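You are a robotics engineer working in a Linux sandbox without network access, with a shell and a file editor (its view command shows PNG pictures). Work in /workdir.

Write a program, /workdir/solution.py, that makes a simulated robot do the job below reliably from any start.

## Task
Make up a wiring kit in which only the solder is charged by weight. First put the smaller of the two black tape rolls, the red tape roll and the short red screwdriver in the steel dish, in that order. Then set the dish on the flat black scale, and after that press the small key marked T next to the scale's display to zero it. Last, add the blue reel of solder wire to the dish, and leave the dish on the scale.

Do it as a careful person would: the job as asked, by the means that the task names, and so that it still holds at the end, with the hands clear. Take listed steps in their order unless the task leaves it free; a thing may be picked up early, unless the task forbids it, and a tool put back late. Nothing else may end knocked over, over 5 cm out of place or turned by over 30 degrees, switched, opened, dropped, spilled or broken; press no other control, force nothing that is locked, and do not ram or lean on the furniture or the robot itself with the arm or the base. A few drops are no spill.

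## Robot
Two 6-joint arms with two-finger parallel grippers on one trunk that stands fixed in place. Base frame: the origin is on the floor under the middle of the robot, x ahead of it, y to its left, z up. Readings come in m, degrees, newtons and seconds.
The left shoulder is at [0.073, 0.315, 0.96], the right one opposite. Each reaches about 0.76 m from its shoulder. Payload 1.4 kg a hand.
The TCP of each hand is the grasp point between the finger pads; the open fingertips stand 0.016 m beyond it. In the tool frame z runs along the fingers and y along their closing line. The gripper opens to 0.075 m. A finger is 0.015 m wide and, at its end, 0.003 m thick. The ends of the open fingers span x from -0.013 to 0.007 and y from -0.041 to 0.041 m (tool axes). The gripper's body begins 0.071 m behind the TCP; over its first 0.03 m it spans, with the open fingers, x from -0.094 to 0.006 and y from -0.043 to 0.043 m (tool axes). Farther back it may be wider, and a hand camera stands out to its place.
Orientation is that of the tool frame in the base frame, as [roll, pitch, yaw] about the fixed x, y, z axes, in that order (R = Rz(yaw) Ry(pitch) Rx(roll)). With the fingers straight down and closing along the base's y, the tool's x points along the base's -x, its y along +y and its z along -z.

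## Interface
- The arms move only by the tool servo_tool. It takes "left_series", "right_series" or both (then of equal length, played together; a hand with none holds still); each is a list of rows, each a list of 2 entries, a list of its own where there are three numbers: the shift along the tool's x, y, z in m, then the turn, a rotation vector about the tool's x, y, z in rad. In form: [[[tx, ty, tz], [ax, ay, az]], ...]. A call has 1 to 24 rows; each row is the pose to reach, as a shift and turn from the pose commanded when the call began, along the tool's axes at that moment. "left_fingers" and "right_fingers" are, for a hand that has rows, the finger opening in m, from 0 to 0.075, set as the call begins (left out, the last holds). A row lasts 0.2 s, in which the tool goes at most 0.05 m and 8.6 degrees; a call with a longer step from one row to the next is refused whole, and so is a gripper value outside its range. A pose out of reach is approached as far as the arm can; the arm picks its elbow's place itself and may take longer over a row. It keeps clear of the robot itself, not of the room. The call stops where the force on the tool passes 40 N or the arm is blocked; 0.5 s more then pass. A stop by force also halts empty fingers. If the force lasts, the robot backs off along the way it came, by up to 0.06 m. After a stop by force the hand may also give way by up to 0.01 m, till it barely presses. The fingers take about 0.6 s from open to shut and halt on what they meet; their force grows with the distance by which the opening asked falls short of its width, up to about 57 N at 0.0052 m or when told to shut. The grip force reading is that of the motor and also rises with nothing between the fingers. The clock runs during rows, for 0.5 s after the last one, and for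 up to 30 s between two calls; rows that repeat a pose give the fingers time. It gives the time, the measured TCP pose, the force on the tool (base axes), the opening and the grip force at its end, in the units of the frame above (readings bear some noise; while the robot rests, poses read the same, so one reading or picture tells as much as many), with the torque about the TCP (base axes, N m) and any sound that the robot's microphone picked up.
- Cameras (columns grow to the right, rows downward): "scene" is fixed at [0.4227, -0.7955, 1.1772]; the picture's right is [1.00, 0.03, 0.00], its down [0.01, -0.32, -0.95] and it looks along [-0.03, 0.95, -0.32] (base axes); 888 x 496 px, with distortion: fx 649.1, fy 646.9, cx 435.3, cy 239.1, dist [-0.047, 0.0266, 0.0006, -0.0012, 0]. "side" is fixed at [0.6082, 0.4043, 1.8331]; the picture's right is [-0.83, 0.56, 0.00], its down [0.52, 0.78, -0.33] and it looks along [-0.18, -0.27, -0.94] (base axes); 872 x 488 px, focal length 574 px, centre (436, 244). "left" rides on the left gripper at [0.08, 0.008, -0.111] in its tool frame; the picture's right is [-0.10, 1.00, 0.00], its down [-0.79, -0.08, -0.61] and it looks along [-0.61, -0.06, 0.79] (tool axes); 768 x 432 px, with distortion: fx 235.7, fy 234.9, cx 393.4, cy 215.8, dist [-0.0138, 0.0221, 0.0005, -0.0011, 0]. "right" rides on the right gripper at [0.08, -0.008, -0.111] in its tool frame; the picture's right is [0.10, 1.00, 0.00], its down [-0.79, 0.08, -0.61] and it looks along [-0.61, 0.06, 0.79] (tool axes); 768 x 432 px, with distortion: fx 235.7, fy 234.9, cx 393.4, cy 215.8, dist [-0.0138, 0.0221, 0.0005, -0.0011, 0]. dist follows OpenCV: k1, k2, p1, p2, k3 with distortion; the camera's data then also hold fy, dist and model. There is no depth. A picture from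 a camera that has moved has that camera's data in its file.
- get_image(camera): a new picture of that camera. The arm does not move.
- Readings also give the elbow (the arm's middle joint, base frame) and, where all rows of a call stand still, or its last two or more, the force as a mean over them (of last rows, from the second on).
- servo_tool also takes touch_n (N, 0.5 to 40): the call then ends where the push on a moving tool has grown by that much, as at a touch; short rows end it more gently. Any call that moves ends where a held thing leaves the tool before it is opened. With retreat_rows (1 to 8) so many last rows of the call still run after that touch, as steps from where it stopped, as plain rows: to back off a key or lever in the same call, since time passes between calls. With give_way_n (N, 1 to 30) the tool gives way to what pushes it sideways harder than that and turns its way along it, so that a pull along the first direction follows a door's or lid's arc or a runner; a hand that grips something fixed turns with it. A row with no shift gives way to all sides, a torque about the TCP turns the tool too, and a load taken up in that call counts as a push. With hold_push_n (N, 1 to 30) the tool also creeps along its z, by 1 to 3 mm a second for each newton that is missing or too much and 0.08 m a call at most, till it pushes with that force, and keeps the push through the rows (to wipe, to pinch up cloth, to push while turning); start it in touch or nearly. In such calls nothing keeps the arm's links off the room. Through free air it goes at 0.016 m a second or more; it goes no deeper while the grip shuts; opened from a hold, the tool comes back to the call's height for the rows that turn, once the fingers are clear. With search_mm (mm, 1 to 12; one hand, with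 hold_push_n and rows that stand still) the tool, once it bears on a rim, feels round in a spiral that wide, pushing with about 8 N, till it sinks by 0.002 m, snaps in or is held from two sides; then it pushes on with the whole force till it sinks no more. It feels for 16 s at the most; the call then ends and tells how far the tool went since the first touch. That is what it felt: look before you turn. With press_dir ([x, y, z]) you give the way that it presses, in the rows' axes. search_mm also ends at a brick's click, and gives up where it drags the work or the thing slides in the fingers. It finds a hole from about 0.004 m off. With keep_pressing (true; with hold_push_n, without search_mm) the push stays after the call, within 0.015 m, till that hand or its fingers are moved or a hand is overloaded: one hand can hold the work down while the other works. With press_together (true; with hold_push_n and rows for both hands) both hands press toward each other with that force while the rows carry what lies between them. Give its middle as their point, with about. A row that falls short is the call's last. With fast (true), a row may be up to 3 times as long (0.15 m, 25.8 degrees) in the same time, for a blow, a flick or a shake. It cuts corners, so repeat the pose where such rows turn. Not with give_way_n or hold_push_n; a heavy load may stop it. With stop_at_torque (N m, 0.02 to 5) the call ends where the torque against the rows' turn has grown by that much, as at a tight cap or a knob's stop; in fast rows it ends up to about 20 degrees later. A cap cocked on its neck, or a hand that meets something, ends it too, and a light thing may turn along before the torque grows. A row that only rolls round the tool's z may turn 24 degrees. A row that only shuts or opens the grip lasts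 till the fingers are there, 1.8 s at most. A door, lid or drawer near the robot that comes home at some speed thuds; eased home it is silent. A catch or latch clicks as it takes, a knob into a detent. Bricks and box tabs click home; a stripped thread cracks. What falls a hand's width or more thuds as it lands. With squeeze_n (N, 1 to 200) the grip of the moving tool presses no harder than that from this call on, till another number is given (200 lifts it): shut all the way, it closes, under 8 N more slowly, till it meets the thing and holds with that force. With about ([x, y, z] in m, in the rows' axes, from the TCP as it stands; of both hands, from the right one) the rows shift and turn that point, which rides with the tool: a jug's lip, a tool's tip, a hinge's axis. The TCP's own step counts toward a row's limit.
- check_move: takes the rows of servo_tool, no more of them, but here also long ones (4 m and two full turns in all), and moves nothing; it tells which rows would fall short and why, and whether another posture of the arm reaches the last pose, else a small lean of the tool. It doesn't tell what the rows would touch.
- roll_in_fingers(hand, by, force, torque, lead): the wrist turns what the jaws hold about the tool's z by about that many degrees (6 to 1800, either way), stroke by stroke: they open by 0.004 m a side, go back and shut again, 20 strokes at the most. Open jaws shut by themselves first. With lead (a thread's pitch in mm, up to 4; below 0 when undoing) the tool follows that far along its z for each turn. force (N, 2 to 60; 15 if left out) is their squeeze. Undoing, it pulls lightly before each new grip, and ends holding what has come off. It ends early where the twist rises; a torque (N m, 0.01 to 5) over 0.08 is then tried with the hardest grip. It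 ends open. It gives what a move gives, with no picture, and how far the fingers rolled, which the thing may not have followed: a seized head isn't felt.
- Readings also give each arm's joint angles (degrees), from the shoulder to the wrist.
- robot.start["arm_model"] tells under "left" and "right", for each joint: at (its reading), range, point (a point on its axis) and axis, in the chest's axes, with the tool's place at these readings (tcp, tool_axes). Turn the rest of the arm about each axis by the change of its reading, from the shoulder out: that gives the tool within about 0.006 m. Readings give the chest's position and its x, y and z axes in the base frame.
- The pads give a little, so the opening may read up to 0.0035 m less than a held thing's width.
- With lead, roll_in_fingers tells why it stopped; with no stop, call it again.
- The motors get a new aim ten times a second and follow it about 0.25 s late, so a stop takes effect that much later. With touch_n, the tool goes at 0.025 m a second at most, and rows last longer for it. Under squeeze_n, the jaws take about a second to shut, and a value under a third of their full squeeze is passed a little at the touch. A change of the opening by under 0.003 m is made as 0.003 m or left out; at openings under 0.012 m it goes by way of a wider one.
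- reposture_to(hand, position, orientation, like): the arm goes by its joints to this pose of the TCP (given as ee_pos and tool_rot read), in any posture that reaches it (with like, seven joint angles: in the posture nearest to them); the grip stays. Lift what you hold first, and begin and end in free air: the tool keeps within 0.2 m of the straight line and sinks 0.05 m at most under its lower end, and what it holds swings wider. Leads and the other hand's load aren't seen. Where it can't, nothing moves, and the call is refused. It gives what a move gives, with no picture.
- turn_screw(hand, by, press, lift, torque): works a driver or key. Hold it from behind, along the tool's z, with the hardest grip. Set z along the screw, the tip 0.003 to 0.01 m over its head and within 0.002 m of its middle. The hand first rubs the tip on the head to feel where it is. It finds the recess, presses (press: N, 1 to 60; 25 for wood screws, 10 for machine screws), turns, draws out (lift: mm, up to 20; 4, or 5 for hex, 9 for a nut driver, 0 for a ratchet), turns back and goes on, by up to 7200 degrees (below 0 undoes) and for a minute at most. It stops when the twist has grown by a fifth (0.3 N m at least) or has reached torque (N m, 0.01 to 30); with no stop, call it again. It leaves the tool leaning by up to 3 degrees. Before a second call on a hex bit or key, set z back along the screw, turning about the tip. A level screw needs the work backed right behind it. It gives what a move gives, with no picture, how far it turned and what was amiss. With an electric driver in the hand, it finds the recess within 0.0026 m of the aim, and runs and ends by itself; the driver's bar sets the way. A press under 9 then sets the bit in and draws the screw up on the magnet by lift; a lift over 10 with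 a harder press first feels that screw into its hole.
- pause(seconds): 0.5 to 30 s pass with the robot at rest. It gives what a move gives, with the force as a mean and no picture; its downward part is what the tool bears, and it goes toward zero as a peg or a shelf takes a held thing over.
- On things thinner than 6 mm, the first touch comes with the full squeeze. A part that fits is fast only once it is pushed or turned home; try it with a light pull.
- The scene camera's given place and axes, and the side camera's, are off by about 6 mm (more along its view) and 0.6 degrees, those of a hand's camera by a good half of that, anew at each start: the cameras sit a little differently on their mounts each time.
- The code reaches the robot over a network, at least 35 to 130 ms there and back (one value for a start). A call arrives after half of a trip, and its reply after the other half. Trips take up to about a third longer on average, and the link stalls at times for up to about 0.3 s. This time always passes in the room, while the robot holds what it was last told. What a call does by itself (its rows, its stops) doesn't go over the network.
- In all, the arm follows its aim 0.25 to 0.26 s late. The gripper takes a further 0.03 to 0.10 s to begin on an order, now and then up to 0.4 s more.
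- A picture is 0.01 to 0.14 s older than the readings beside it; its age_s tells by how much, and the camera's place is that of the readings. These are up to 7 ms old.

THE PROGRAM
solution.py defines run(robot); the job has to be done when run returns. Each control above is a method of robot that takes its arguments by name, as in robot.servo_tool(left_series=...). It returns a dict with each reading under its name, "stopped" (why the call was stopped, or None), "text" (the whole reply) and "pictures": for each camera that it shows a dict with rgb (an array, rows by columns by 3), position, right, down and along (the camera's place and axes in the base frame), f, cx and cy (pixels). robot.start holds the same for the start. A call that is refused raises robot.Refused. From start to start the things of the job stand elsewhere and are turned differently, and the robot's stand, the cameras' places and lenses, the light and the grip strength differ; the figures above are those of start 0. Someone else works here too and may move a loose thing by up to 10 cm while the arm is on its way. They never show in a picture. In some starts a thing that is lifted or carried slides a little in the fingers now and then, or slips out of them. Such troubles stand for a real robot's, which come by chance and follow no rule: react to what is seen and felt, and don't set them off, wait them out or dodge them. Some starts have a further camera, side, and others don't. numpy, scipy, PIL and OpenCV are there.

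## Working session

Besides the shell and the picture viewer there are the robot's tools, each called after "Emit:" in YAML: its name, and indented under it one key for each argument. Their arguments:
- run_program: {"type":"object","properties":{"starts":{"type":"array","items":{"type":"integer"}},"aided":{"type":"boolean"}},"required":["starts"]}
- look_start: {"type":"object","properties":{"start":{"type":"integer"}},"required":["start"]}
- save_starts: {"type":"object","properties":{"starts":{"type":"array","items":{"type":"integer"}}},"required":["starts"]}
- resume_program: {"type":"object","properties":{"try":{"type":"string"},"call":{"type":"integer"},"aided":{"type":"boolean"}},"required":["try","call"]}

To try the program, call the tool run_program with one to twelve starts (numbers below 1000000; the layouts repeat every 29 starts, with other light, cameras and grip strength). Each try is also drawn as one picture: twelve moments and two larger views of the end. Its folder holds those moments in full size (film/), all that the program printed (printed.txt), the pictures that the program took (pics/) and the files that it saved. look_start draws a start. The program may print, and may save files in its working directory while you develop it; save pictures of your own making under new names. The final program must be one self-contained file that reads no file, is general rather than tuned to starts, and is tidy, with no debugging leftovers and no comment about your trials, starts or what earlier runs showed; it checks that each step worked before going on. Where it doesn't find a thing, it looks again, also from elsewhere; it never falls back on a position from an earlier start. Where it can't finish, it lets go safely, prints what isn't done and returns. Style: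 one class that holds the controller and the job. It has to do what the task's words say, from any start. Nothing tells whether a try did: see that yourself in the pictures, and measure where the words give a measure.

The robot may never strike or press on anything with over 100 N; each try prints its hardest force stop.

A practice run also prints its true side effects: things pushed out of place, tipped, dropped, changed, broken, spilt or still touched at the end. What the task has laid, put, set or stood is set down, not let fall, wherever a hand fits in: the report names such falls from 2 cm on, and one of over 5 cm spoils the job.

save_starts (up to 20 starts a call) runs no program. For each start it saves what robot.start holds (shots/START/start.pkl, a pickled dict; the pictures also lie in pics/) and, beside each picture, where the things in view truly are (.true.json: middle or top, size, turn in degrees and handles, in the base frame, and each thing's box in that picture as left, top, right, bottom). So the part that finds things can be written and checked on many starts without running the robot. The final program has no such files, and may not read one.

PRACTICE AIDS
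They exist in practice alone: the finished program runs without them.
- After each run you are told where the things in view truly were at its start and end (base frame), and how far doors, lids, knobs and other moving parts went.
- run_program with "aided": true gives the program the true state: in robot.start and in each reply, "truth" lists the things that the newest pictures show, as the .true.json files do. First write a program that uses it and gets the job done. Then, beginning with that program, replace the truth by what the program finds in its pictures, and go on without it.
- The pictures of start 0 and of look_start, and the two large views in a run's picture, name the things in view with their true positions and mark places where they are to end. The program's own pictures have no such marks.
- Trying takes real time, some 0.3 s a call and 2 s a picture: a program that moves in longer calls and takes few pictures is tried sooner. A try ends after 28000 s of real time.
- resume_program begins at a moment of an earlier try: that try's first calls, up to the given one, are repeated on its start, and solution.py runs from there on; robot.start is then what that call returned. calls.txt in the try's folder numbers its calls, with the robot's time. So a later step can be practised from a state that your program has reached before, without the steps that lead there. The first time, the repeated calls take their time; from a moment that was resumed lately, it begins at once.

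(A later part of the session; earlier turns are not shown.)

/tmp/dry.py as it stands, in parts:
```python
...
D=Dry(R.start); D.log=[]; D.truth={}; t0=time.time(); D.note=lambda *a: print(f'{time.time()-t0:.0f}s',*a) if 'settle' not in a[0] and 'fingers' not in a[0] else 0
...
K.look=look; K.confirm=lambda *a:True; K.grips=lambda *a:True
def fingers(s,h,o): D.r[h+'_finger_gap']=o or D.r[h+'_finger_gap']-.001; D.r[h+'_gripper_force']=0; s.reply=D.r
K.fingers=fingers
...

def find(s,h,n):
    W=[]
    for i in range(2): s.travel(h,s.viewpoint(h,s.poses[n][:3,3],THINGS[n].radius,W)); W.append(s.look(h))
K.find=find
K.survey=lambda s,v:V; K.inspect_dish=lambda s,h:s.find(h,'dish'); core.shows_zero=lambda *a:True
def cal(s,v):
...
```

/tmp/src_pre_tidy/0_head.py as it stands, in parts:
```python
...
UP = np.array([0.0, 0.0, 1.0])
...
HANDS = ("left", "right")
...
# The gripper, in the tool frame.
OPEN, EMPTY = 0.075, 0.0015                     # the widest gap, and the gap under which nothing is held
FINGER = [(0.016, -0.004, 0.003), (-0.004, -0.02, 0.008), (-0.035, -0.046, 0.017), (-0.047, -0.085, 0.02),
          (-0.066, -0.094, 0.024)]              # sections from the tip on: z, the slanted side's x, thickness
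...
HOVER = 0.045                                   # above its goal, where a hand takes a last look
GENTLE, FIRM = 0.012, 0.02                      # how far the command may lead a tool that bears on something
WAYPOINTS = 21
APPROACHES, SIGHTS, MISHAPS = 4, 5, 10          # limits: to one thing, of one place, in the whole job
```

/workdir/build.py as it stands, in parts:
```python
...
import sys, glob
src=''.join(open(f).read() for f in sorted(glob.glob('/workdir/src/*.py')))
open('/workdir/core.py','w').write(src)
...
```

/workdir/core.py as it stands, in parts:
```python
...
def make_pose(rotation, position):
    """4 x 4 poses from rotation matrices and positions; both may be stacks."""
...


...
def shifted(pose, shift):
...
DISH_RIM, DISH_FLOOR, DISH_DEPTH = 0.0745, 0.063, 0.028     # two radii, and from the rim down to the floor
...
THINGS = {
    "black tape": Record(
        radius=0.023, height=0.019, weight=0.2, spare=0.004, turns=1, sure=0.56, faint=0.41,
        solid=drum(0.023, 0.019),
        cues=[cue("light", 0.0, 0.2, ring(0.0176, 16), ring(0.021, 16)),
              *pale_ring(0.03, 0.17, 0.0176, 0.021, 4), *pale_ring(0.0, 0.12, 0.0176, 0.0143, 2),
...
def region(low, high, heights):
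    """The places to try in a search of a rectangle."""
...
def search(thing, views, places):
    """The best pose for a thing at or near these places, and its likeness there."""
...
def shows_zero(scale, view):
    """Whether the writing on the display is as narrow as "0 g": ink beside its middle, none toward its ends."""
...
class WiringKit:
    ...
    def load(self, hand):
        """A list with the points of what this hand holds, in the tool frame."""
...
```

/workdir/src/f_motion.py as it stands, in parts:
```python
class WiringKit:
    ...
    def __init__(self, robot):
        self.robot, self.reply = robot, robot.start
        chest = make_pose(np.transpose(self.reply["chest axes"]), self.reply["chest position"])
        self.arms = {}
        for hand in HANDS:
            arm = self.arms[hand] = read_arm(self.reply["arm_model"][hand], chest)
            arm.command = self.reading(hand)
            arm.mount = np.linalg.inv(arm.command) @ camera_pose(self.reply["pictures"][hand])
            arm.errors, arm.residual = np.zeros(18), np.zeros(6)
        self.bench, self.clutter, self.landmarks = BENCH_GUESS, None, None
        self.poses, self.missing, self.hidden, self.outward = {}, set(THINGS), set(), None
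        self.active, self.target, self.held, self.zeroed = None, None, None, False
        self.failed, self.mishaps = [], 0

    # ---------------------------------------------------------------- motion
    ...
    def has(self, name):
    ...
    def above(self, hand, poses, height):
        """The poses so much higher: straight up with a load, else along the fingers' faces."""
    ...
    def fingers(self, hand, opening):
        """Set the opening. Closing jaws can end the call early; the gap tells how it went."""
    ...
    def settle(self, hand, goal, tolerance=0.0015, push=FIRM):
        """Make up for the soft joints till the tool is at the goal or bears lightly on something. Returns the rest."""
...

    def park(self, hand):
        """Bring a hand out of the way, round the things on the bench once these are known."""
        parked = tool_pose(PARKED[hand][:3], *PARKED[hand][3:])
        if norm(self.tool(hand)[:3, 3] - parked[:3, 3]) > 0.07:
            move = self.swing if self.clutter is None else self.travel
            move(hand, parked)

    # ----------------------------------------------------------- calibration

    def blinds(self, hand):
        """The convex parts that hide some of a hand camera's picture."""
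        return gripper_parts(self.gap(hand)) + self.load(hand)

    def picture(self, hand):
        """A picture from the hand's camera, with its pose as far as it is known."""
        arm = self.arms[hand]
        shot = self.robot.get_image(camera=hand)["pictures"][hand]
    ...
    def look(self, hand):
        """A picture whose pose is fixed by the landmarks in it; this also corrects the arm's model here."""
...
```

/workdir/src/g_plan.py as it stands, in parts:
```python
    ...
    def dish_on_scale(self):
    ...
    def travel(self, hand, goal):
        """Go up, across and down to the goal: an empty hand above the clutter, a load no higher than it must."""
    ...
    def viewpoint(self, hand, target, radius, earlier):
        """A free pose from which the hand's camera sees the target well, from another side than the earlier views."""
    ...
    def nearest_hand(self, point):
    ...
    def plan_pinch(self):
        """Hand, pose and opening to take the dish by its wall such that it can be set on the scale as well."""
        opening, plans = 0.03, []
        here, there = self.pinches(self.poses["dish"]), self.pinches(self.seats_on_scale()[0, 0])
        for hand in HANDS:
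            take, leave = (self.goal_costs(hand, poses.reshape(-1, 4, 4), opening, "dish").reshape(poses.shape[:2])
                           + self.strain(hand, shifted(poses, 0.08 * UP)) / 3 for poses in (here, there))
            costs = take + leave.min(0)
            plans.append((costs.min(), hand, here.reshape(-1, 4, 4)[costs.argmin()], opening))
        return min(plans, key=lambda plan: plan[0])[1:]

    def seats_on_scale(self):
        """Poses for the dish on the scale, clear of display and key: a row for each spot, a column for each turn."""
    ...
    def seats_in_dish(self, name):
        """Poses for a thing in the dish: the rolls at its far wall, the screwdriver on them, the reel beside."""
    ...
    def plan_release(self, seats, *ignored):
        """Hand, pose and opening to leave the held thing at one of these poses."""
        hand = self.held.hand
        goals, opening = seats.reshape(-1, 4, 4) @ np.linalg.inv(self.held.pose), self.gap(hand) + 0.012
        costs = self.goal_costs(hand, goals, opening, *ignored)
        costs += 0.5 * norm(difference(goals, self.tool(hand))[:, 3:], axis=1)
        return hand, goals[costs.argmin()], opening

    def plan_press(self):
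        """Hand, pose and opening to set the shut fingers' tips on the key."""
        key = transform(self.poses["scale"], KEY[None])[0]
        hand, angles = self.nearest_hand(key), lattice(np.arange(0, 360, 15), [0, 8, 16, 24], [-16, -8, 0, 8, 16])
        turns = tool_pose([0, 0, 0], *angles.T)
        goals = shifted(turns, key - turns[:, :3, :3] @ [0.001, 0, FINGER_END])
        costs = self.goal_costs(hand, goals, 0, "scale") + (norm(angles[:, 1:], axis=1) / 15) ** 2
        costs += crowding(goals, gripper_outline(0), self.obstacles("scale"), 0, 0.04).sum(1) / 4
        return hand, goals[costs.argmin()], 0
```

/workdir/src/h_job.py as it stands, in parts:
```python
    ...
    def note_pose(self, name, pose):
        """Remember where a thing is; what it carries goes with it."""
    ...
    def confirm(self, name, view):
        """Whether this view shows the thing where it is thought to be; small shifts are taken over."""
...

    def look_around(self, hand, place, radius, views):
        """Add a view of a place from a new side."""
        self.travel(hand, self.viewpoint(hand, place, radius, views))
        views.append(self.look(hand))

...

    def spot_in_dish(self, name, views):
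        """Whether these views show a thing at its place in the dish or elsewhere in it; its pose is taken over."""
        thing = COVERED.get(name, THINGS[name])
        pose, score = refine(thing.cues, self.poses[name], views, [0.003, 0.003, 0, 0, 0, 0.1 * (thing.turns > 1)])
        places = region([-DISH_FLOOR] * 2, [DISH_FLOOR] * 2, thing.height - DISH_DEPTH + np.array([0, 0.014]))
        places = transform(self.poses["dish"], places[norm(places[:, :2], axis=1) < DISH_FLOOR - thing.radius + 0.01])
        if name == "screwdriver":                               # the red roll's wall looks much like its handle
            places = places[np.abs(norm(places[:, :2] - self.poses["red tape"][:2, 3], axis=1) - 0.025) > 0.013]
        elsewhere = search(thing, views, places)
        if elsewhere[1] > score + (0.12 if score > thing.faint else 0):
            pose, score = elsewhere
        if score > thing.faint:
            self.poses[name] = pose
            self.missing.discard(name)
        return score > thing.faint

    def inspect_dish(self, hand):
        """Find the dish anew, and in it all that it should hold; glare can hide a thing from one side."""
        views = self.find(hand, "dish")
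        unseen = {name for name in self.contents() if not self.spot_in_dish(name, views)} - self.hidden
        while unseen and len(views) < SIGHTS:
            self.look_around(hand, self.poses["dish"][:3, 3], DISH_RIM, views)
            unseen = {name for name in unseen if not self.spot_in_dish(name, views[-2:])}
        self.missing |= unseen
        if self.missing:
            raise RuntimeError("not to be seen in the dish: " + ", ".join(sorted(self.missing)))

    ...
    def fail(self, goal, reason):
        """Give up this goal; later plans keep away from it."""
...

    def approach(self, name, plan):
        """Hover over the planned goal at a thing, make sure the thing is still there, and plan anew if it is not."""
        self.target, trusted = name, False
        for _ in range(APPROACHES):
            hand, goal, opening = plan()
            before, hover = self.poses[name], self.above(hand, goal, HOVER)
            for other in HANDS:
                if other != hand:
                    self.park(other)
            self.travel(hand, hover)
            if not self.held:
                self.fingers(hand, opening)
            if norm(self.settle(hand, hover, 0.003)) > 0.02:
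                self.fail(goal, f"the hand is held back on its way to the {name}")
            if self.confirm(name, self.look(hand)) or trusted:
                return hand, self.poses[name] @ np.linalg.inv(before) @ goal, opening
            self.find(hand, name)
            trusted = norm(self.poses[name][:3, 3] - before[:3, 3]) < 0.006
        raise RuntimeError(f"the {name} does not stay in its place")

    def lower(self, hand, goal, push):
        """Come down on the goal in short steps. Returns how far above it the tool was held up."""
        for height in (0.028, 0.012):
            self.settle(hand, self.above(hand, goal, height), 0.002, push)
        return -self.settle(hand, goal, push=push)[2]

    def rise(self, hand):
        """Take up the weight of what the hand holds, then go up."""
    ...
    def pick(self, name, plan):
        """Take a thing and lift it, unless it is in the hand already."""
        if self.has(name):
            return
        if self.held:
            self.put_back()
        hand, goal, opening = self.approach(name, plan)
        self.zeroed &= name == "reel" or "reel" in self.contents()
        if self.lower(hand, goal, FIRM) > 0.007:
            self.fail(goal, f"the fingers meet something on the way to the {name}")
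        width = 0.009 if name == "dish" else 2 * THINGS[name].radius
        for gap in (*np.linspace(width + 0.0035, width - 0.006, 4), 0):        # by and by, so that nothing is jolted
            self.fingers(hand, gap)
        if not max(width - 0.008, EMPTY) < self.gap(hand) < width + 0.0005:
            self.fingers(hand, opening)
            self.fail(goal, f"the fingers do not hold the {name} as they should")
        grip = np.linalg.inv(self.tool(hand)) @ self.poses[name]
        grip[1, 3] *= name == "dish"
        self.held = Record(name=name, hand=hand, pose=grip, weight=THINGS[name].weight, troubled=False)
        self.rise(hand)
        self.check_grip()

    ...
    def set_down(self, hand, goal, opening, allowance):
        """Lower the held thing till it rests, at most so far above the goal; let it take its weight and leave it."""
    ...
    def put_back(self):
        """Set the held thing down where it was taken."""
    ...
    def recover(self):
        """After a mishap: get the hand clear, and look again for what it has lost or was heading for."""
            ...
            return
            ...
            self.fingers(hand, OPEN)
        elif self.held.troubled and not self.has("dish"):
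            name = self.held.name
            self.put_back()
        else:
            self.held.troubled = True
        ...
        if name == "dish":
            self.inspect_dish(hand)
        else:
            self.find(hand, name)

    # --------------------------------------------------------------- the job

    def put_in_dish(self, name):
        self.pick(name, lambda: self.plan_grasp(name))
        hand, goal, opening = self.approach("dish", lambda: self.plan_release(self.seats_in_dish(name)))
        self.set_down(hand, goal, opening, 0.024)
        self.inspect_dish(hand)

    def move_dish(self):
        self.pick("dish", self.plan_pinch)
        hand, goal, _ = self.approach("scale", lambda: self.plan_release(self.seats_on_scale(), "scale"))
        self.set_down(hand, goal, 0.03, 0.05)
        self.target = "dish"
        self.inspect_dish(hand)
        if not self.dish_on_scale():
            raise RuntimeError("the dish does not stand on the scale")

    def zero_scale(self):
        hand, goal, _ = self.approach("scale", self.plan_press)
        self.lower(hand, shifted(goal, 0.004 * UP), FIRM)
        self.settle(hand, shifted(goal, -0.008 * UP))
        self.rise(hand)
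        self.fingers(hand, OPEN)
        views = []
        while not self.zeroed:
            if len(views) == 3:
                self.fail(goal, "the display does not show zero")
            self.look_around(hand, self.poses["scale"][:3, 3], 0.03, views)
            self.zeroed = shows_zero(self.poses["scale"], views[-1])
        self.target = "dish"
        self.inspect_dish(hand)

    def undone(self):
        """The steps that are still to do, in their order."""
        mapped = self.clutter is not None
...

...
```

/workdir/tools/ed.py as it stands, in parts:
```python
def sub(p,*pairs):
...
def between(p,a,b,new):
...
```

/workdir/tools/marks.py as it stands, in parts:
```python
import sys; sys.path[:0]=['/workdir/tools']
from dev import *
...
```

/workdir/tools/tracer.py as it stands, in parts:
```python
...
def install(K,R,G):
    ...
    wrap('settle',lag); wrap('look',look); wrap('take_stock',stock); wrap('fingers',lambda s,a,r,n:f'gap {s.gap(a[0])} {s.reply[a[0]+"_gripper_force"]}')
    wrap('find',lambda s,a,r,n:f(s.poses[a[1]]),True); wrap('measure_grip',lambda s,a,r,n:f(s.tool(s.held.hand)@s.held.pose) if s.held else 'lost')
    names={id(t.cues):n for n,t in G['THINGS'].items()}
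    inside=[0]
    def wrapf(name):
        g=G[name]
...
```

```bash
cd /workdir; cat > /tmp/q.py <<'EOF'
import pickle,glob,numpy as np
for run in sorted(glob.glob('/workdir/runs/029*')+glob.glob('/workdir/runs/031*')):
    L=pickle.load(open(run+'/log.pkl','rb')); c=0
    for i,(n,k,r) in enumerate(L):
        for h in('left','right'):
            if k.get(h+'_fingers')==0 and 0<L[i-1][1].get(h+'_fingers',0)<0.005 and c<3:
                c+=1; print(run[-12:],i,' '.join(f"{L[j][1].get(h+'_fingers',-1)*1e3:.1f}:{L[j][2][h+'_finger_gap']*1e3:.1f}/{L[j][2][h+'_gripper_force']:.0f}{'*' if L[j][2]['stopped'] else ''}({L[j][2]['time_s']-L[j-1][2]['time_s']:.1f})" for j in range(i-3,i+4) if 'time_s' in L[j][2] and h+'_finger_gap' in L[j][2]).replace('-1000.0:',''))
L=pickle.load(open('/workdir/runs/031_start100/log.pkl','rb'))
for j in (379,380): print(L[j][2]['text'][:400])
EOF
python3 /tmp/q.py
```

```text
/029_start93 163 9.3:9.5/0(1.2) 6.2:6.6/0(1.0) 3.0:4.6/10(1.2) 0.0:3.8/56(0.8) 3.8/56(2.0) 3.8/56(4.7) 3.8/56(4.3)
/029_start94 171 9.3:9.9/0(1.3) 6.2:6.0/0(1.3) 3.0:3.6/0(1.1) 0.0:2.6/51(1.3) 2.6/51(2.3) 2.6/51(4.9) 2.6/51(4.3)
/029_start95 163 9.3:8.6/0(1.4) 6.2:6.0/3(1.3) 3.0:4.2/10(1.4) 0.0:4.0/50(0.8) 4.0/50(2.5) 4.0/50(4.8) 4.0/50(4.5)
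/029_start96 179 9.3:10.1/3(1.4) 6.2:7.0/4(1.2) 3.0:4.1/12(1.2) 0.0:4.1/11(5.6) 4.1/11(2.4) 3.8/11(4.6) 3.8/10(4.0)
/029_start97 176 9.3:9.0/0(0.8) 6.2:5.9/0(1.0) 3.0:3.1/0(1.3) 0.0:2.5/56(1.0) 2.5/56(2.3) 2.5/57(4.4) 2.5/56(4.0)
/029_start98 164 9.3:8.3/0(1.0) 6.2:6.8/0(1.3) 3.0:3.4/1(1.2) 0.0:2.6/52(1.0) 2.6/52(2.3) 2.6/52(4.3) 2.6/52(3.9)
031_start100 157 9.3:10.4/5(1.3) 6.2:8.4/9(1.1) 3.0:4.2/9(1.0) 0.0:3.4/58(1.0) 3.1/59(2.2) 3.1/58(4.6) 3.1/58(4.1)
031_start100 267 9.3:11.2/10(0.9) 6.2:7.6/9(1.0) 3.0:4.2/5(1.0) 0.0:3.4/58(0.9) 3.4/58(2.2) 3.4/58(4.8) 3.4/58(4.1)
031_start100 380 9.3:10.6/4(0.8) 6.2:6.2/5(1.2) 3.0:4.2/10(1.5) 0.0:4.2/10(5.6) 4.5/11(2.2) 0.0/40*(3.5) 0.0/40(0.8)
031_start106 164 9.3:9.1/0(1.3) 6.2:6.1/1(1.3) 3.0:4.9/59(1.7) 0.0:4.6/59(0.9) 4.6/60(2.2) 4.6/59(4.7) 4.6/59(4.2)
031_start107 168 9.3:8.8/0(1.3) 6.2:5.4/0(1.3) 3.0:3.5/1(1.3) 0.0:2.5/53(0.7) 2.5/53(2.2) 2.5/53(4.8) 2.5/53(4.1)
031_start108 387 9.3:8.7/0(0.7) 6.2:6.0/4(1.3) 3.0:4.3/2(1.3) 0.0:2.7/53(0.7) 2.5/53(2.5) 0.0/41*(2.2) 0.0/41(0.8)
031_start108 427 9.3:10.5/2(1.3) 6.2:7.3/1(1.1) 3.0:5.0/53(1.0) 0.0:5.0/53(0.9) 5.0/53(2.5) 5.0/53(4.7) 5.0/52(4.1)
031_start129 162 9.3:9.9/0(1.2) 6.2:6.1/0(1.0) 3.0:3.5/7(1.2) 0.0:3.2/6(5.6) 2.3/58(2.1) 2.3/58(4.4) 2.3/58(4.0)
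031_start129 280 9.3:8.4/0(1.2) 6.2:7.0/0(1.2) 3.0:2.9/4(1.3) 0.0:2.6/58(0.7) 2.6/58(2.2) 2.6/58(4.4) 2.6/58(4.2)
031_start129 367 9.3:10.1/0(1.2) 6.2:6.4/0(1.0) 3.0:3.2/0(1.2) 0.0:2.6/58(0.8) 2.6/58(2.1) 2.6/58(4.5) 2.6/58(4.2)
time_s: 800.9
left_ee_pos: [0.3687, 0.2766, 0.7847]
left_tool_rot: [157.2, 24.0, 78.9]
left_contact_force: [-2.0, 0.2, 1.8]
left_mean force: [-1.63, 0.35, 1.95]
left_ft_torque: [-0.02, -0.01, -0.02]
left_finger_gap: 0.0042
left_gripper_force: 10.2
left_joint angles: [-2.5, 12.8, 0.0, 145.2, 3.0, 62.8, -94.1]
left_elbow: [0.1381, 0.3031, 1.217]
right_ee_pos: [0.2482, -0.4621, 1.0035]
right_tool_rot
time_s: 806.5
left_ee_pos: [0.3688, 0.2767, 0.7848]
left_tool_rot: [157.1, 24.0, 78.9]
left_contact_force: [-2.1, 0.3, 1.9]
left_mean force: [-1.75, 0.49, 1.68]
left_ft_torque: [-0.08, -0.01, -0.04]
left_finger_gap: 0.0042
left_gripper_force: 10.2
left_joint angles: [-2.5, 12.8, 0.0, 145.2, 3.0, 62.8, -94.1]
left_elbow: [0.1381, 0.3031, 1.217]
right_ee_pos: [0.2483, -0.4622, 1.0035]
right_tool_rot
```

```bash
cd /workdir; cat > tools/moved.py <<'EOF'
import sys,glob,pickle,numpy as np,collections
def tr(r):
    T={}
    for t in r.get('truth') or []:
        n=t['name']
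        if n=='insulating tape': n='black' if min(sorted(t['size'])[1:])<0.05 else 'red'
        n={'short screwdriver':'driver','solder reel':'reel','steel parts dish':'dish','kitchen scale':'scale'}.get(n,n)
        if n in('black','red','driver','reel','dish','scale'): T[n]=np.array(t['centre'])
    return T
seen=set(); ev=collections.defaultdict(set)
for f in sorted(sum((glob.glob(f'/workdir/runs/{a}*/log.pkl') for a in sys.argv[1:]),[])):
    run=f.split('/')[-2]; L=pickle.load(open(f,'rb'))
    if len(L)<100: continue
    s=run.split('start')[1]; seen.add(s); last={}; held=False
    for i,(n,k,r) in enumerate(L):
        if 'left_finger_gap' not in r: continue
        grip=max(r['left_gripper_force'],r['right_gripper_force'])>8
        for nm,p in tr(r).items():
            if nm in last:
                q,j,g=last[nm]
                d=np.linalg.norm((p-q)[:2])
                if d>0.02 and abs(p[2]-q[2])<0.02 and (nm=='scale' or not (g or grip)) and i-j<6: ev[nm].add((s,round(d*100)))
            last[nm]=(p,i,grip)
print(len(seen),'starts')
for k,v in ev.items(): print(k,sorted(v))
EOF
python3 tools/moved.py 01 02 03
```

```text
48 starts
driver [('19', 3), ('3', 6), ('75', 2), ('86', 4), ('88', 2)]
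reel [('73', 6), ('81', 7), ('87', 9)]
```

```bash
cd /workdir; cat > /tmp/e.py <<'EOF'
import sys,re; sys.path.insert(0,'/workdir/tools')
from ed import *
S='/workdir/src/'
sub(S+'0_head.py',
('''APPROACHES, SIGHTS, MISHAPS = 4, 5, 10          # limits: to one thing, of one place, in the whole job
''','''GRIP_FORCE, KEY_FORCE = 25, 8                   # the least that a sound grip and a press read, in newtons
SIGHTS, MISHAPS = 5, 15                         # limits: looks at one place, mishaps in the whole job
'''))
sub(S+'f_motion.py',
('''        self.failed, self.mishaps = [], 0
''','''        self.failed, self.doubted, self.mishaps = [], {}, 0
'''),
('''    # ----------------------------------------------------------- calibration
''','''    def make_room(self, hand):
        """Park the other hand."""
        self.park(HANDS[1 - HANDS.index(hand)])

    # ----------------------------------------------------------- calibration
'''))
P=S+'h_job.py'
between(P,'    def look_around(','    def spot_in_dish','''    def look_around(self, place, radius, views):
        """Add a view of a place from a new side, taken by the hand at work or else by the nearest."""
        hand = self.held.hand if self.held else self.nearest_hand(place)
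        self.make_room(hand)
        self.travel(hand, self.viewpoint(hand, place, radius, views))
        views.append(self.look(hand))

    def find(self, name):
        """Look for a thing around its last known place from several sides, ever wider. Returns the views."""
        thing, before = THINGS[name], self.poses[name]
        views, middle, levels = [], before[:3, 3], self.levels(name)
        levels = np.r_[before[2, 3], levels[np.abs(levels - before[2, 3]) > 0.006]]
        for count in range(SIGHTS):
            self.look_around(middle, thing.radius, views)
            reach = 0.13 + 0.04 * count
            pose, score = search(thing, views, region(before[:2, 3] - reach, before[:2, 3] + reach, levels))
            if score > thing.sure:
                if count:
                    self.note_pose(name, make_pose(before[:3, :3], pose[:3, 3]) if name == "dish" else pose)
                    return views
                middle = pose[:3, 3]
        self.missing.add(name)
        raise RuntimeError(f"the {name} is not to be seen")

''')
between(P,'    def approach(','    def lower','''    def approach(self, name, hand, goal, opening):
        """Hover over a goal at a thing and make sure that the thing is still there. Returns the corrected goal."""
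        self.target, before, hover = name, self.poses[name], self.above(hand, goal, HOVER)
        self.make_room(hand)
        self.travel(hand, hover)
        if not self.held:
            self.fingers(hand, opening)
        if norm(self.settle(hand, hover, 0.003)) > 0.02:
            self.fail(goal, f"the hand is held back on its way to the {name}")
        found_again = norm(self.doubted.pop(name, np.inf) - before[:3, 3]) < 0.006      # so it is only hard to see
        if not self.confirm(name, self.look(hand)) and not found_again:
            self.doubted[name] = before[:3, 3]
            raise RuntimeError(f"the {name} is not seen at its place")
        return self.poses[name] @ np.linalg.inv(before) @ goal

''')
sub(P,
('''    def inspect_dish(self, hand):''','''    def inspect_dish(self):'''),
('''        views = self.find(hand, "dish")''','''        self.target = "dish"
        views = self.find("dish")'''),
('''            self.look_around(hand, self.poses["dish"][:3, 3], DISH_RIM, views)''','''            self.look_around(self.poses["dish"][:3, 3], DISH_RIM, views)'''),
('''        hand, goal, opening = self.approach(name, plan)
''','''        hand, goal, opening = plan()
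        goal = self.approach(name, hand, goal, opening)
'''),
('''        for gap in (*np.linspace(width + 0.0035, width - 0.006, 4), 0):        # by and by, so that nothing is jolted
            self.fingers(hand, gap)
        if not max(width - 0.008, EMPTY) < self.gap(hand) < width + 0.0005:
''','''        gaps = np.linspace(width + 0.0035, width - 0.006, 4)    # by and by, so that nothing is jolted
        for gap in (*gaps[gaps > 0.005], 0, 0):                 # the jaws leave out small steps, and may start late
            self.fingers(hand, gap)
        firm = self.reply[hand + "_gripper_force"] > GRIP_FORCE
        if not (firm and max(width - 0.008, EMPTY) < self.gap(hand) < width + 0.0005):
'''),
('''        elif self.held.troubled and not self.has("dish"):
            name = self.held.name
            self.put_back()
''','''        elif self.held.troubled or self.has("dish"):            # the dish would hide too much from the camera
            self.put_back()
'''),
('''            self.inspect_dish(hand)
        else:
            self.find(hand, name)
''','''            self.inspect_dish()
        else:
            self.find(name)
'''))
between(P,'    def put_in_dish(','    def undone','''    def put_in_dish(self, name):
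        self.pick(name, partial(self.plan_grasp, name))
        hand, goal, opening = self.plan_release(self.seats_in_dish(name))
        self.set_down(hand, self.approach("dish", hand, goal, opening), opening, 0.024)
        self.inspect_dish()

    def move_dish(self):
        self.pick("dish", self.plan_pinch)
        hand, goal, opening = self.plan_release(self.seats_on_scale(), "scale")
        self.set_down(hand, self.approach("scale", hand, goal, opening), opening, 0.05)
        self.inspect_dish()
        if not self.dish_on_scale():
            raise RuntimeError("the dish does not stand on the scale")

    def zero_scale(self):
        hand, goal = self.plan_press()
        goal = self.approach("scale", hand, goal, 0)
        self.lower(hand, shifted(goal, 0.004 * UP), FIRM)
        self.settle(hand, shifted(goal, -0.008 * UP))
        if self.reply[hand + "_contact_force"][2] < KEY_FORCE:
            self.settle(hand, shifted(goal, -0.008 * UP), push=1.5 * FIRM)
        self.rise(hand)
        self.fingers(hand, OPEN)
        views = []
        while not self.zeroed:
            if len(views) == 3:
                self.fail(goal, "the display does not show zero")
            self.look_around(self.poses["scale"][:3, 3], 0.03, views)
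            self.zeroed = shows_zero(self.poses["scale"], views[-1])
        self.inspect_dish()

''')
sub(S+'g_plan.py',
('''        """Hand, pose and opening to set the shut fingers' tips on the key."""''','''        """Hand and pose to set the shut fingers' tips on the key."""'''),
('''        return hand, goals[costs.argmin()], 0
''','''        return hand, goals[costs.argmin()]
'''))
EOF
python3 /tmp/e.py; grep -n "0\.03\b" src/g_plan.py src/h_job.py; sed -n '/def put_back/,/def recover/p' src/h_job.py
```

```text
src/g_plan.py:51:        rise, pull = lattice(np.arange(0, 0.15, 0.015), [0, 0.03, 0.07]).T[:, :, None, None]
src/g_plan.py:126:        opening, plans = 0.03, []
src/g_plan.py:158:        elif room.max() < thing.radius - 0.004 and norm((self.poses["screwdriver"][:3, 3] - red)[:2]) > 0.03:
src/h_job.py:186:        self.servo(hand, [self.command_for(hand, self.tool(hand))], 0.03)
src/h_job.py:253:            self.look_around(self.poses["scale"][:3, 3], 0.03, views)
    def put_back(self):
        """Set the held thing down where it was taken."""
        hand, goal, opening = self.plan_release(self.poses[self.held.name])
        self.travel(hand, shifted(goal, HOVER * UP))
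        self.set_down(hand, goal, opening, np.inf)

    def recover(self):
```

```bash
cd /workdir; cat > /tmp/e.py <<'EOF'
import sys,re; sys.path.insert(0,'/workdir/tools')
from ed import *
S='/workdir/src/'
sub(S+'g_plan.py',
('''        hand = self.held.hand
        goals, opening = seats.reshape(-1, 4, 4) @ np.linalg.inv(self.held.pose), self.gap(hand) + 0.012
''','''        hand, goals = self.held.hand, seats.reshape(-1, 4, 4) @ np.linalg.inv(self.held.pose)
        opening = max(self.gap(hand) + 0.012, NARROW)
'''),
('''        opening, plans = 0.03, []
        here, there''','''        plans = []
        here, there'''),
('''poses.reshape(-1, 4, 4), opening, "dish")''','''poses.reshape(-1, 4, 4), NARROW, "dish")'''),
('''[costs.argmin()], opening))
''','''[costs.argmin()], NARROW))
'''))
sub(S+'0_head.py',
('''OPEN, EMPTY = 0.075, 0.0015                     # the widest gap, and the gap under which nothing is held
''','''OPEN, NARROW, EMPTY = 0.075, 0.03, 0.0015       # gaps: the widest, one to pass the dish's rim, one that holds nothing
'''))
sub('/workdir/tools/tracer.py',("f(s.poses[a[1]]),True)","f(s.poses[a[0]]),True)"),("    inside=[0]\n","    names[id(G['SCALE_OUTLINE'])]='outline'; names[id(G['COVERED']['red tape'].cues)]='red covered'\n    inside=[0]\n"))
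sub('/workdir/tools/dry.py',('''def find(s,h,n):
    W=[]
    for i in range(2): s.travel(h,s.viewpoint(h,s.poses[n][:3,3],THINGS[n].radius,W)); W.append(s.look(h))
''','''def find(s,n):
    W=[]
    for i in range(2): s.look_around(s.poses[n][:3,3],THINGS[n].radius,W)
'''),("lambda s,h:s.find(h,'dish')","lambda s:s.find('dish')"),("o or D.r[h+'_finger_gap']-.001; D.r[h+'_gripper_force']=0","o or D.r[h+'_finger_gap']-.0005; D.r[h+'_gripper_force']=50; D.r[h+'_contact_force']=[0,0,9]"))
EOF
python3 /tmp/e.py; python3 build.py - && awk 'length>120{print FILENAME": "FNR": "length}' src/*.py; cp tools/dry.py /tmp/dry.py && bash tools/dry.sh 022_start86; python3 build.py exp/e2.py
```

```text
6s plan_grasp black tape -> left (.479,.300,.799 h30 lean8 tilt-0) .066  q3=82
7s plan_release <(36, 4, 4)> -> left (.396,.314,.797 h-10 lean8 tilt-0) .051  q3=108 q3=105 q3=106
9s plan_grasp red tape -> left (.489,.288,.786 h50 lean0 tilt-0) .075  q3=71
10s plan_release <(36, 4, 4)> -> left (.359,.350,.800 h100 lean0 tilt0) .062  q3=119 q3=117 q3=105
12s plan_grasp screwdriver -> left (.639,.293,.786 h3 lean27 tilt5) .047  q3=43
13s plan_release <(6, 4, 4)> -> left (.354,.360,.818 h-41 lean27 tilt5) .032  q3=123 q3=129 q3=106
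16s plan_pinch -> left (.296,.317,.793 h89 lean32 tilt17) .030  q3=157
16s plan_release <(6, 36, 4, 4)> scale -> left (.346,-.155,.813 h40 lean30 tilt17) .030  q3=61 q3=92 q3=84
19s plan_press -> right (.473,-.121,.799 h45 lean0 tilt-0)  q3=52 q3=82 q3=92 q3=84
23s plan_grasp reel -> right (.353,-.005,.783 h-60 lean8 tilt-0) .072  q3=89
23s plan_release <(36, 4, 4)> -> right (.354,-.211,.816 h5 lean8 tilt0) .057  q3=114 q3=92 q3=84
26s PRINT The wiring kit is made up.
```

Emit:
run_program:
  starts: [129,108,109,110,111,112]
  aided: true

```text
start 129: the program ran to its end; ended at 556 s after 302 calls; force stops 0; side effects: none; picture: runs/032_start129/film.png
truly, at the start (base frame, m): insulating tape middle [0.543, 0.258, 0.786], turned -90.0 degrees; steel parts dish middle [0.424, 0.277, 0.783], turned -92.0 degrees; insulating tape middle [0.552, 0.245, 0.768], turned -90.0 degrees; short screwdriver middle [0.732, 0.253, 0.77], turned -99.0 degrees; kitchen scale middle [0.464, -0.227, 0.769], turned 24.0 degrees; kitchen scale tare button middle [0.55, -0.283, 0.779], slid to -0.0 (shut 0.0, open 0.002); solder reel middle [0.433, -0.023, 0.783], turned 7.0 degrees; handle rest middle [0.439, 0.08, 0.808], turned -152.0 degrees; string offcut middle [0.464, 0.538, 0.763]; guitar string middle [0.502, 0.527, 0.777]; guitar string middle [0.501, 0.459, 0.767]; soldering iron middle [0.559, 0.145, 0.837], turned 28.0 degrees; guitar string middle [0.488, 0.703, 0.815]; guitar string middle [0.49, 0.707, 0.813]; guitar string middle [0.483, 0.716, 0.814]; guitar string middle [0.543, 0.541, 0.776]
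truly, at the end (base frame, m): insulating tape middle [0.487, -0.229, 0.801], turned -139.0 degrees; steel parts dish middle [0.453, -0.215, 0.799], turned -90.0 degrees; insulating tape middle [0.454, -0.185, 0.8], turned -20.0 degrees; short screwdriver middle [0.474, -0.203, 0.819], turned -125.0 degrees; kitchen scale middle [0.464, -0.227, 0.769], turned 24.0 degrees; kitchen scale tare button middle [0.55, -0.283, 0.779], slid to -0.0 (shut 0.0, open 0.002); solder reel middle [0.435, -0.24, 0.815], turned 62.0 degrees; string offcut middle [0.464, 0.538, 0.763]; guitar string middle [0.502, 0.527, 0.777]; guitar string middle [0.501, 0.459, 0.767]; guitar string middle [0.543, 0.541, 0.776]; guitar string middle [0.488, 0.703, 0.815]; guitar string middle [0.49, 0.707, 0.813]; guitar neck middle [0.579, 0.51, 0.781], turned -33.0 degrees
truly, parts that move: kitchen scale tare button slides from 0 (shut) to 2 (open) mm: -0 at the start, -0 to 2 on the way, -0 at the end; long-nose pliers handle turns from 0 (shut) to 28 (open) degrees: -0 at the start, -0 to -0 on the way, -0 at the end; sixth tuner key turns from 0 (shut) to 360 (open) degrees: -0 at the start, -0 to -0 on the way, -0 at the end; fifth tuner key turns from 0 (shut) to 360 (open) degrees: -0 at the start, -0 to -0 on the way, -0 at the end; slip-joint pliers handle turns from 0 (shut) to 28 (open) degrees: 0 at the start, 0 to 0 on the way, 0 at the end; third tuner key turns from 0 (shut) to 360 (open) degrees: -0 at the start, -0 to -0 on the way, -0 at the end
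Mishap: the scale is not seen at its place
The wiring kit is made up.

start 108: the program ran to its end; ended at 570 s after 311 calls; force stops 0; side effects: none; picture: runs/032_start108/film.png
truly, at the start (base frame, m): insulating tape middle [0.543, 0.258, 0.786], turned -90.0 degrees; steel parts dish middle [0.424, 0.277, 0.783], turned -92.0 degrees; insulating tape middle [0.552, 0.245, 0.768], turned -90.0 degrees; short screwdriver middle [0.732, 0.253, 0.77], turned -99.0 degrees; kitchen scale middle [0.515, -0.227, 0.769], turned 101.0 degrees; kitchen scale tare button middle [0.589, -0.157, 0.779], slid to -0.0 (shut 0.0, open 0.002); solder reel middle [0.462, -0.059, 0.783], turned -78.0 degrees; handle rest middle [0.439, 0.08, 0.808], turned -152.0 degrees; soldering iron middle [0.559, 0.145, 0.837], turned 28.0 degrees; guitar string middle [0.502, 0.527, 0.777]; guitar string middle [0.501, 0.459, 0.767]; guitar string middle [0.488, 0.703, 0.815]; guitar string middle [0.491, 0.707, 0.813]; guitar string middle [0.483, 0.716, 0.814]; slip-joint pliers handle middle [0.545, 0.096, 0.768], turned to 0.0 degrees (shut 0.0, open 28.0); guitar string middle [0.543, 0.541, 0.776]
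truly, at the end (base frame, m): insulating tape middle [0.524, -0.25, 0.801], turned -47.0 degrees; steel parts dish middle [0.49, -0.232, 0.799], turned -100.0 degrees; insulating tape middle [0.498, -0.201, 0.8], turned -61.0 degrees; short screwdriver middle [0.517, -0.222, 0.819], turned -136.0 degrees; kitchen scale middle [0.515, -0.227, 0.769], turned 101.0 degrees; kitchen scale tare button middle [0.589, -0.157, 0.779], slid to -0.0 (shut 0.0, open 0.002); solder reel middle [0.465, -0.262, 0.815], turned -126.0 degrees; string offcut middle [0.464, 0.538, 0.763]; guitar string middle [0.502, 0.527, 0.777]; guitar string middle [0.501, 0.459, 0.767]; guitar string middle [0.543, 0.541, 0.776]; guitar neck middle [0.579, 0.51, 0.781], turned -33.0 degrees
truly, parts that move: kitchen scale tare button slides from 0 (shut) to 2 (open) mm: -0 at the start, -0 to 2 on the way, -0 at the end; slip-joint pliers handle turns from 0 (shut) to 28 (open) degrees: 0 at the start, 0 to 0 on the way, 0 at the end; sixth tuner key turns from 0 (shut) to 360 (open) degrees: -0 at the start, -0 to -0 on the way, -0 at the end; long-nose pliers handle turns from 0 (shut) to 28 (open) degrees: -0 at the start, -0 to -0 on the way, -0 at the end; fifth tuner key turns from 0 (shut) to 360 (open) degrees: -0 at the start, -0 to -0 on the way, -0 at the end; third tuner key turns from 0 (shut) to 360 (open) degrees: -0 at the start, -0 to -0 on the way, -0 at the end; bass knob turns from 0 (shut) to 290 (open) degrees: 0 at the start, 0 to 0 on the way, 0 at the end
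Mishap: the dish is not seen at its place
Mishap: the scale is not seen at its place
The wiring kit is made up.

start 109: the program ran to its end; ended at 500 s after 276 calls; force stops 0; side effects: none; picture: runs/032_start109/film.png
truly, at the start (base frame, m): insulating tape middle [0.543, 0.258, 0.786], turned -90.0 degrees; steel parts dish middle [0.424, 0.277, 0.783], turned -92.0 degrees; insulating tape middle [0.552, 0.245, 0.768], turned -90.0 degrees; short screwdriver middle [0.732, 0.253, 0.77], turned -99.0 degrees; kitchen scale middle [0.476, -0.242, 0.769], turned 87.0 degrees; kitchen scale tare button middle [0.565, -0.192, 0.779], slid to -0.0 (shut 0.0, open 0.002); solder reel middle [0.481, -0.059, 0.783], turned 102.0 degrees; handle rest middle [0.439, 0.08, 0.808], turned -152.0 degrees; guitar string middle [0.502, 0.527, 0.777]; guitar string middle [0.501, 0.459, 0.767]; soldering iron middle [0.559, 0.145, 0.837], turned 28.0 degrees; guitar string middle [0.488, 0.703, 0.815]; guitar string middle [0.491, 0.707, 0.813]; guitar string middle [0.483, 0.716, 0.814]; guitar string middle [0.543, 0.541, 0.776]; guitar neck middle [0.579, 0.51, 0.781], turned -33.0 degrees
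truly, at the end (base frame, m): insulating tape middle [0.477, -0.255, 0.801], turned -51.0 degrees; steel parts dish middle [0.444, -0.243, 0.799], turned -92.0 degrees; insulating tape middle [0.445, -0.21, 0.8], turned -41.0 degrees; short screwdriver middle [0.463, -0.232, 0.819], turned -136.0 degrees; kitchen scale middle [0.476, -0.242, 0.769], turned 87.0 degrees; kitchen scale tare button middle [0.565, -0.192, 0.779], slid to -0.0 (shut 0.0, open 0.002); solder reel middle [0.427, -0.269, 0.815], turned 80.0 degrees; guitar string middle [0.502, 0.527, 0.777]; guitar string middle [0.501, 0.459, 0.767]; guitar string middle [0.543, 0.541, 0.776]; guitar string middle [0.488, 0.703, 0.815]; guitar string middle [0.491, 0.707, 0.813]; guitar string middle [0.483, 0.716, 0.814]; guitar neck middle [0.579, 0.51, 0.781], turned -33.0 degrees
truly, parts that move: kitchen scale tare button slides from 0 (shut) to 2 (open) mm: -0 at the start, -0 to 2 on the way, -0 at the end; long-nose pliers handle turns from 0 (shut) to 28 (open) degrees: -0 at the start, -0 to -0 on the way, -0 at the end; sixth tuner key turns from 0 (shut) to 360 (open) degrees: -0 at the start, -0 to -0 on the way, -0 at the end; fifth tuner key turns from 0 (shut) to 360 (open) degrees: -0 at the start, -0 to -0 on the way, -0 at the end; slip-joint pliers handle turns from 0 (shut) to 28 (open) degrees: 0 at the start, 0 to 0 on the way, 0 at the end; third tuner key turns from 0 (shut) to 360 (open) degrees: -0 at the start, -0 to -0 on the way, -0 at the end; second tuner key turns from 0 (shut) to 360 (open) degrees: -0 at the start, -0 to -0 on the way, -0 at the end; bass knob turns from 0 (shut) to 290 (open) degrees: 0 at the start, 0 to 0 on the way, 0 at the end
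Mishap: the dish is not seen at its place
The wiring kit is made up.

start 110: the program ran to its end; ended at 481 s after 264 calls; force stops 0; side effects: none; picture: runs/032_start110/film.png
truly, at the start (base frame, m): insulating tape middle [0.543, 0.258, 0.786], turned -90.0 degrees; steel parts dish middle [0.424, 0.277, 0.783], turned -92.0 degrees; insulating tape middle [0.552, 0.245, 0.768], turned -90.0 degrees; short screwdriver middle [0.732, 0.253, 0.77], turned -99.0 degrees; kitchen scale middle [0.49, -0.241, 0.769], turned -24.0 degrees; kitchen scale tare button middle [0.505, -0.342, 0.779], slid to -0.0 (shut 0.0, open 0.002); solder reel middle [0.404, -0.045, 0.783], turned 10.0 degrees; handle rest middle [0.439, 0.08, 0.808], turned -152.0 degrees; guitar string middle [0.502, 0.527, 0.777]; guitar string middle [0.501, 0.459, 0.767]; guitar string middle [0.488, 0.703, 0.815]; soldering iron middle [0.559, 0.145, 0.837], turned 28.0 degrees; guitar string middle [0.49, 0.707, 0.813]; guitar string middle [0.543, 0.541, 0.776]; guitar string middle [0.483, 0.716, 0.814]; guitar neck middle [0.579, 0.51, 0.781], turned -33.0 degrees
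truly, at the end (base frame, m): insulating tape middle [0.512, -0.237, 0.801], turned -58.0 degrees; steel parts dish middle [0.481, -0.22, 0.799], turned -100.0 degrees; insulating tape middle [0.487, -0.189, 0.8], turned -139.0 degrees; short screwdriver middle [0.504, -0.211, 0.819], turned -140.0 degrees; kitchen scale middle [0.49, -0.241, 0.769], turned -24.0 degrees; kitchen scale tare button middle [0.505, -0.342, 0.779], slid to -0.0 (shut 0.0, open 0.002); solder reel middle [0.457, -0.24, 0.815], turned 69.0 degrees; guitar string middle [0.502, 0.527, 0.777]; guitar string middle [0.501, 0.459, 0.767]; guitar string middle [0.543, 0.541, 0.776]; guitar string middle [0.488, 0.703, 0.815]; guitar string middle [0.49, 0.707, 0.813]; guitar neck middle [0.579, 0.51, 0.781], turned -33.0 degrees; guitar string middle [0.483, 0.716, 0.814]
truly, parts that move: kitchen scale tare button slides from 0 (shut) to 2 (open) mm: -0 at the start, -0 to 1.9 on the way, -0 at the end; long-nose pliers handle turns from 0 (shut) to 28 (open) degrees: -0 at the start, -0 to -0 on the way, -0 at the end; sixth tuner key turns from 0 (shut) to 360 (open) degrees: -0 at the start, -0 to -0 on the way, -0 at the end; fifth tuner key turns from 0 (shut) to 360 (open) degrees: -0 at the start, -0 to -0 on the way, -0 at the end; slip-joint pliers handle turns from 0 (shut) to 28 (open) degrees: 0 at the start, 0 to 0 on the way, 0 at the end; third tuner key turns from 0 (shut) to 360 (open) degrees: -0 at the start, -0 to -0 on the way, -0 at the end; second tuner key turns from 0 (shut) to 360 (open) degrees: -0 at the start, -0 to -0 on the way, -0 at the end
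The wiring kit is made up.

start 111: the program ran to its end; ended at 481 s after 253 calls; force stops 0; side effects: none; picture: runs/032_start111/film.png
truly, at the start (base frame, m): insulating tape middle [0.543, 0.258, 0.786], turned -90.0 degrees; steel parts dish middle [0.424, 0.277, 0.783], turned -92.0 degrees; insulating tape middle [0.552, 0.245, 0.768], turned -90.0 degrees; short screwdriver middle [0.732, 0.253, 0.77], turned -99.0 degrees; kitchen scale middle [0.468, -0.219, 0.769], turned 146.0 degrees; kitchen scale tare button middle [0.471, -0.117, 0.779], slid to -0.0 (shut 0.0, open 0.002); solder reel middle [0.414, -0.029, 0.783], turned 5.0 degrees; handle rest middle [0.439, 0.08, 0.808], turned -152.0 degrees; soldering iron middle [0.559, 0.145, 0.837], turned 28.0 degrees; slip-joint pliers middle [0.555, 0.122, 0.768], turned -155.0 degrees; slip-joint pliers handle middle [0.545, 0.096, 0.768], turned to 0.0 degrees (shut 0.0, open 28.0); guitar string middle [0.501, 0.459, 0.767]; tape scrap middle [0.597, 0.232, 0.766], turned -90.0 degrees; long-nose pliers handle middle [0.599, 0.298, 0.766], turned to -0.0 degrees (shut 0.0, open 28.0); long-nose pliers middle [0.618, 0.314, 0.766], turned -173.0 degrees; string offcut middle [0.464, 0.538, 0.763]
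truly, at the end (base frame, m): insulating tape middle [0.495, -0.237, 0.801], turned 149.0 degrees; steel parts dish middle [0.462, -0.224, 0.799], turned -91.0 degrees; insulating tape middle [0.465, -0.196, 0.8], turned -119.0 degrees; short screwdriver middle [0.48, -0.22, 0.82], turned -142.0 degrees; kitchen scale middle [0.468, -0.219, 0.769], turned 146.0 degrees; kitchen scale tare button middle [0.471, -0.117, 0.779], slid to -0.0 (shut 0.0, open 0.002); solder reel middle [0.442, -0.249, 0.815], turned 84.0 degrees; guitar string middle [0.502, 0.527, 0.777]; guitar string middle [0.501, 0.459, 0.767]; guitar string middle [0.543, 0.541, 0.776]; guitar string middle [0.488, 0.703, 0.815]; guitar neck middle [0.579, 0.51, 0.781], turned -33.0 degrees; guitar string middle [0.491, 0.707, 0.813]; guitar string middle [0.483, 0.716, 0.814]
truly, parts that move: kitchen scale tare button slides from 0 (shut) to 2 (open) mm: -0 at the start, -0 to 2 on the way, -0 at the end; slip-joint pliers handle turns from 0 (shut) to 28 (open) degrees: 0 at the start, 0 to 0 on the way, 0 at the end; long-nose pliers handle turns from 0 (shut) to 28 (open) degrees: -0 at the start, -0 to -0 on the way, -0 at the end; sixth tuner key turns from 0 (shut) to 360 (open) degrees: -0 at the start, -0 to -0 on the way, -0 at the end; fifth tuner key turns from 0 (shut) to 360 (open) degrees: -0 at the start, -0 to -0 on the way, -0 at the end; third tuner key turns from 0 (shut) to 360 (open) degrees: -0 at the start, -0 to -0 on the way, -0 at the end; second tuner key turns from 0 (shut) to 360 (open) degrees: -0 at the start, -0 to -0 on the way, -0 at the end; bass knob turns from 0 (shut) to 290 (open) degrees: 0 at the start, 0 to 0 on the way, 0 at the end
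The wiring kit is made up.

start 112: the program ran to its end; ended at 458 s after 260 calls; force stops 0; side effects: none; picture: runs/032_start112/film.png
truly, at the start (base frame, m): insulating tape middle [0.543, 0.308, 0.786], turned -90.0 degrees; steel parts dish middle [0.424, 0.327, 0.783], turned -92.0 degrees; insulating tape middle [0.552, 0.295, 0.768], turned -90.0 degrees; short screwdriver middle [0.732, 0.303, 0.77], turned -99.0 degrees; kitchen scale middle [0.486, -0.162, 0.769], turned -16.0 degrees; kitchen scale tare button middle [0.516, -0.26, 0.779], slid to -0.0 (shut 0.0, open 0.002); solder reel middle [0.487, 0.021, 0.783], turned -55.0 degrees; handle rest middle [0.439, 0.13, 0.808], turned -152.0 degrees; string offcut middle [0.464, 0.588, 0.763]; guitar string middle [0.501, 0.509, 0.767]; guitar string middle [0.502, 0.577, 0.777]; soldering iron middle [0.559, 0.195, 0.837], turned 28.0 degrees; guitar string middle [0.543, 0.591, 0.776]; guitar neck middle [0.579, 0.56, 0.781], turned -33.0 degrees; guitar string middle [0.488, 0.753, 0.815]; guitar string middle [0.49, 0.757, 0.813]
truly, at the end (base frame, m): insulating tape middle [0.523, -0.161, 0.801], turned -144.0 degrees; steel parts dish middle [0.487, -0.151, 0.799], turned -92.0 degrees; insulating tape middle [0.483, -0.121, 0.8], turned -109.0 degrees; short screwdriver middle [0.506, -0.137, 0.819], turned -120.0 degrees; kitchen scale middle [0.486, -0.162, 0.769], turned -16.0 degrees; kitchen scale tare button middle [0.516, -0.26, 0.779], slid to -0.0 (shut 0.0, open 0.002); solder reel middle [0.467, -0.184, 0.815], turned -92.0 degrees; guitar string middle [0.501, 0.509, 0.767]; guitar string middle [0.502, 0.577, 0.777]; guitar string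 middle [0.543, 0.591, 0.776]; guitar neck middle [0.579, 0.56, 0.781], turned -33.0 degrees; guitar string middle [0.488, 0.753, 0.815]; guitar string middle [0.49, 0.757, 0.813]; guitar string middle [0.483, 0.766, 0.814]; long-nose pliers middle [0.617, 0.364, 0.766], turned -174.0 degrees; soldering iron middle [0.565, 0.197, 0.836], turned 29.0 degrees
truly, parts that move: kitchen scale tare button slides from 0 (shut) to 2 (open) mm: -0 at the start, -0 to 0.7 on the way, -0 at the end; long-nose pliers handle turns from 0 (shut) to 28 (open) degrees: -0 at the start, -0 to -0 on the way, -0 at the end; sixth tuner key turns from 0 (shut) to 360 (open) degrees: -0 at the start, -0 to -0 on the way, -0 at the end; fifth tuner key turns from 0 (shut) to 360 (open) degrees: -0 at the start, -0 to -0 on the way, -0 at the end; slip-joint pliers handle turns from 0 (shut) to 28 (open) degrees: 0 at the start, 0 to 0 on the way, 0 at the end; third tuner key turns from 0 (shut) to 360 (open) degrees: -0 at the start, -0 to -0 on the way, -0 at the end
The wiring kit is made up.
```

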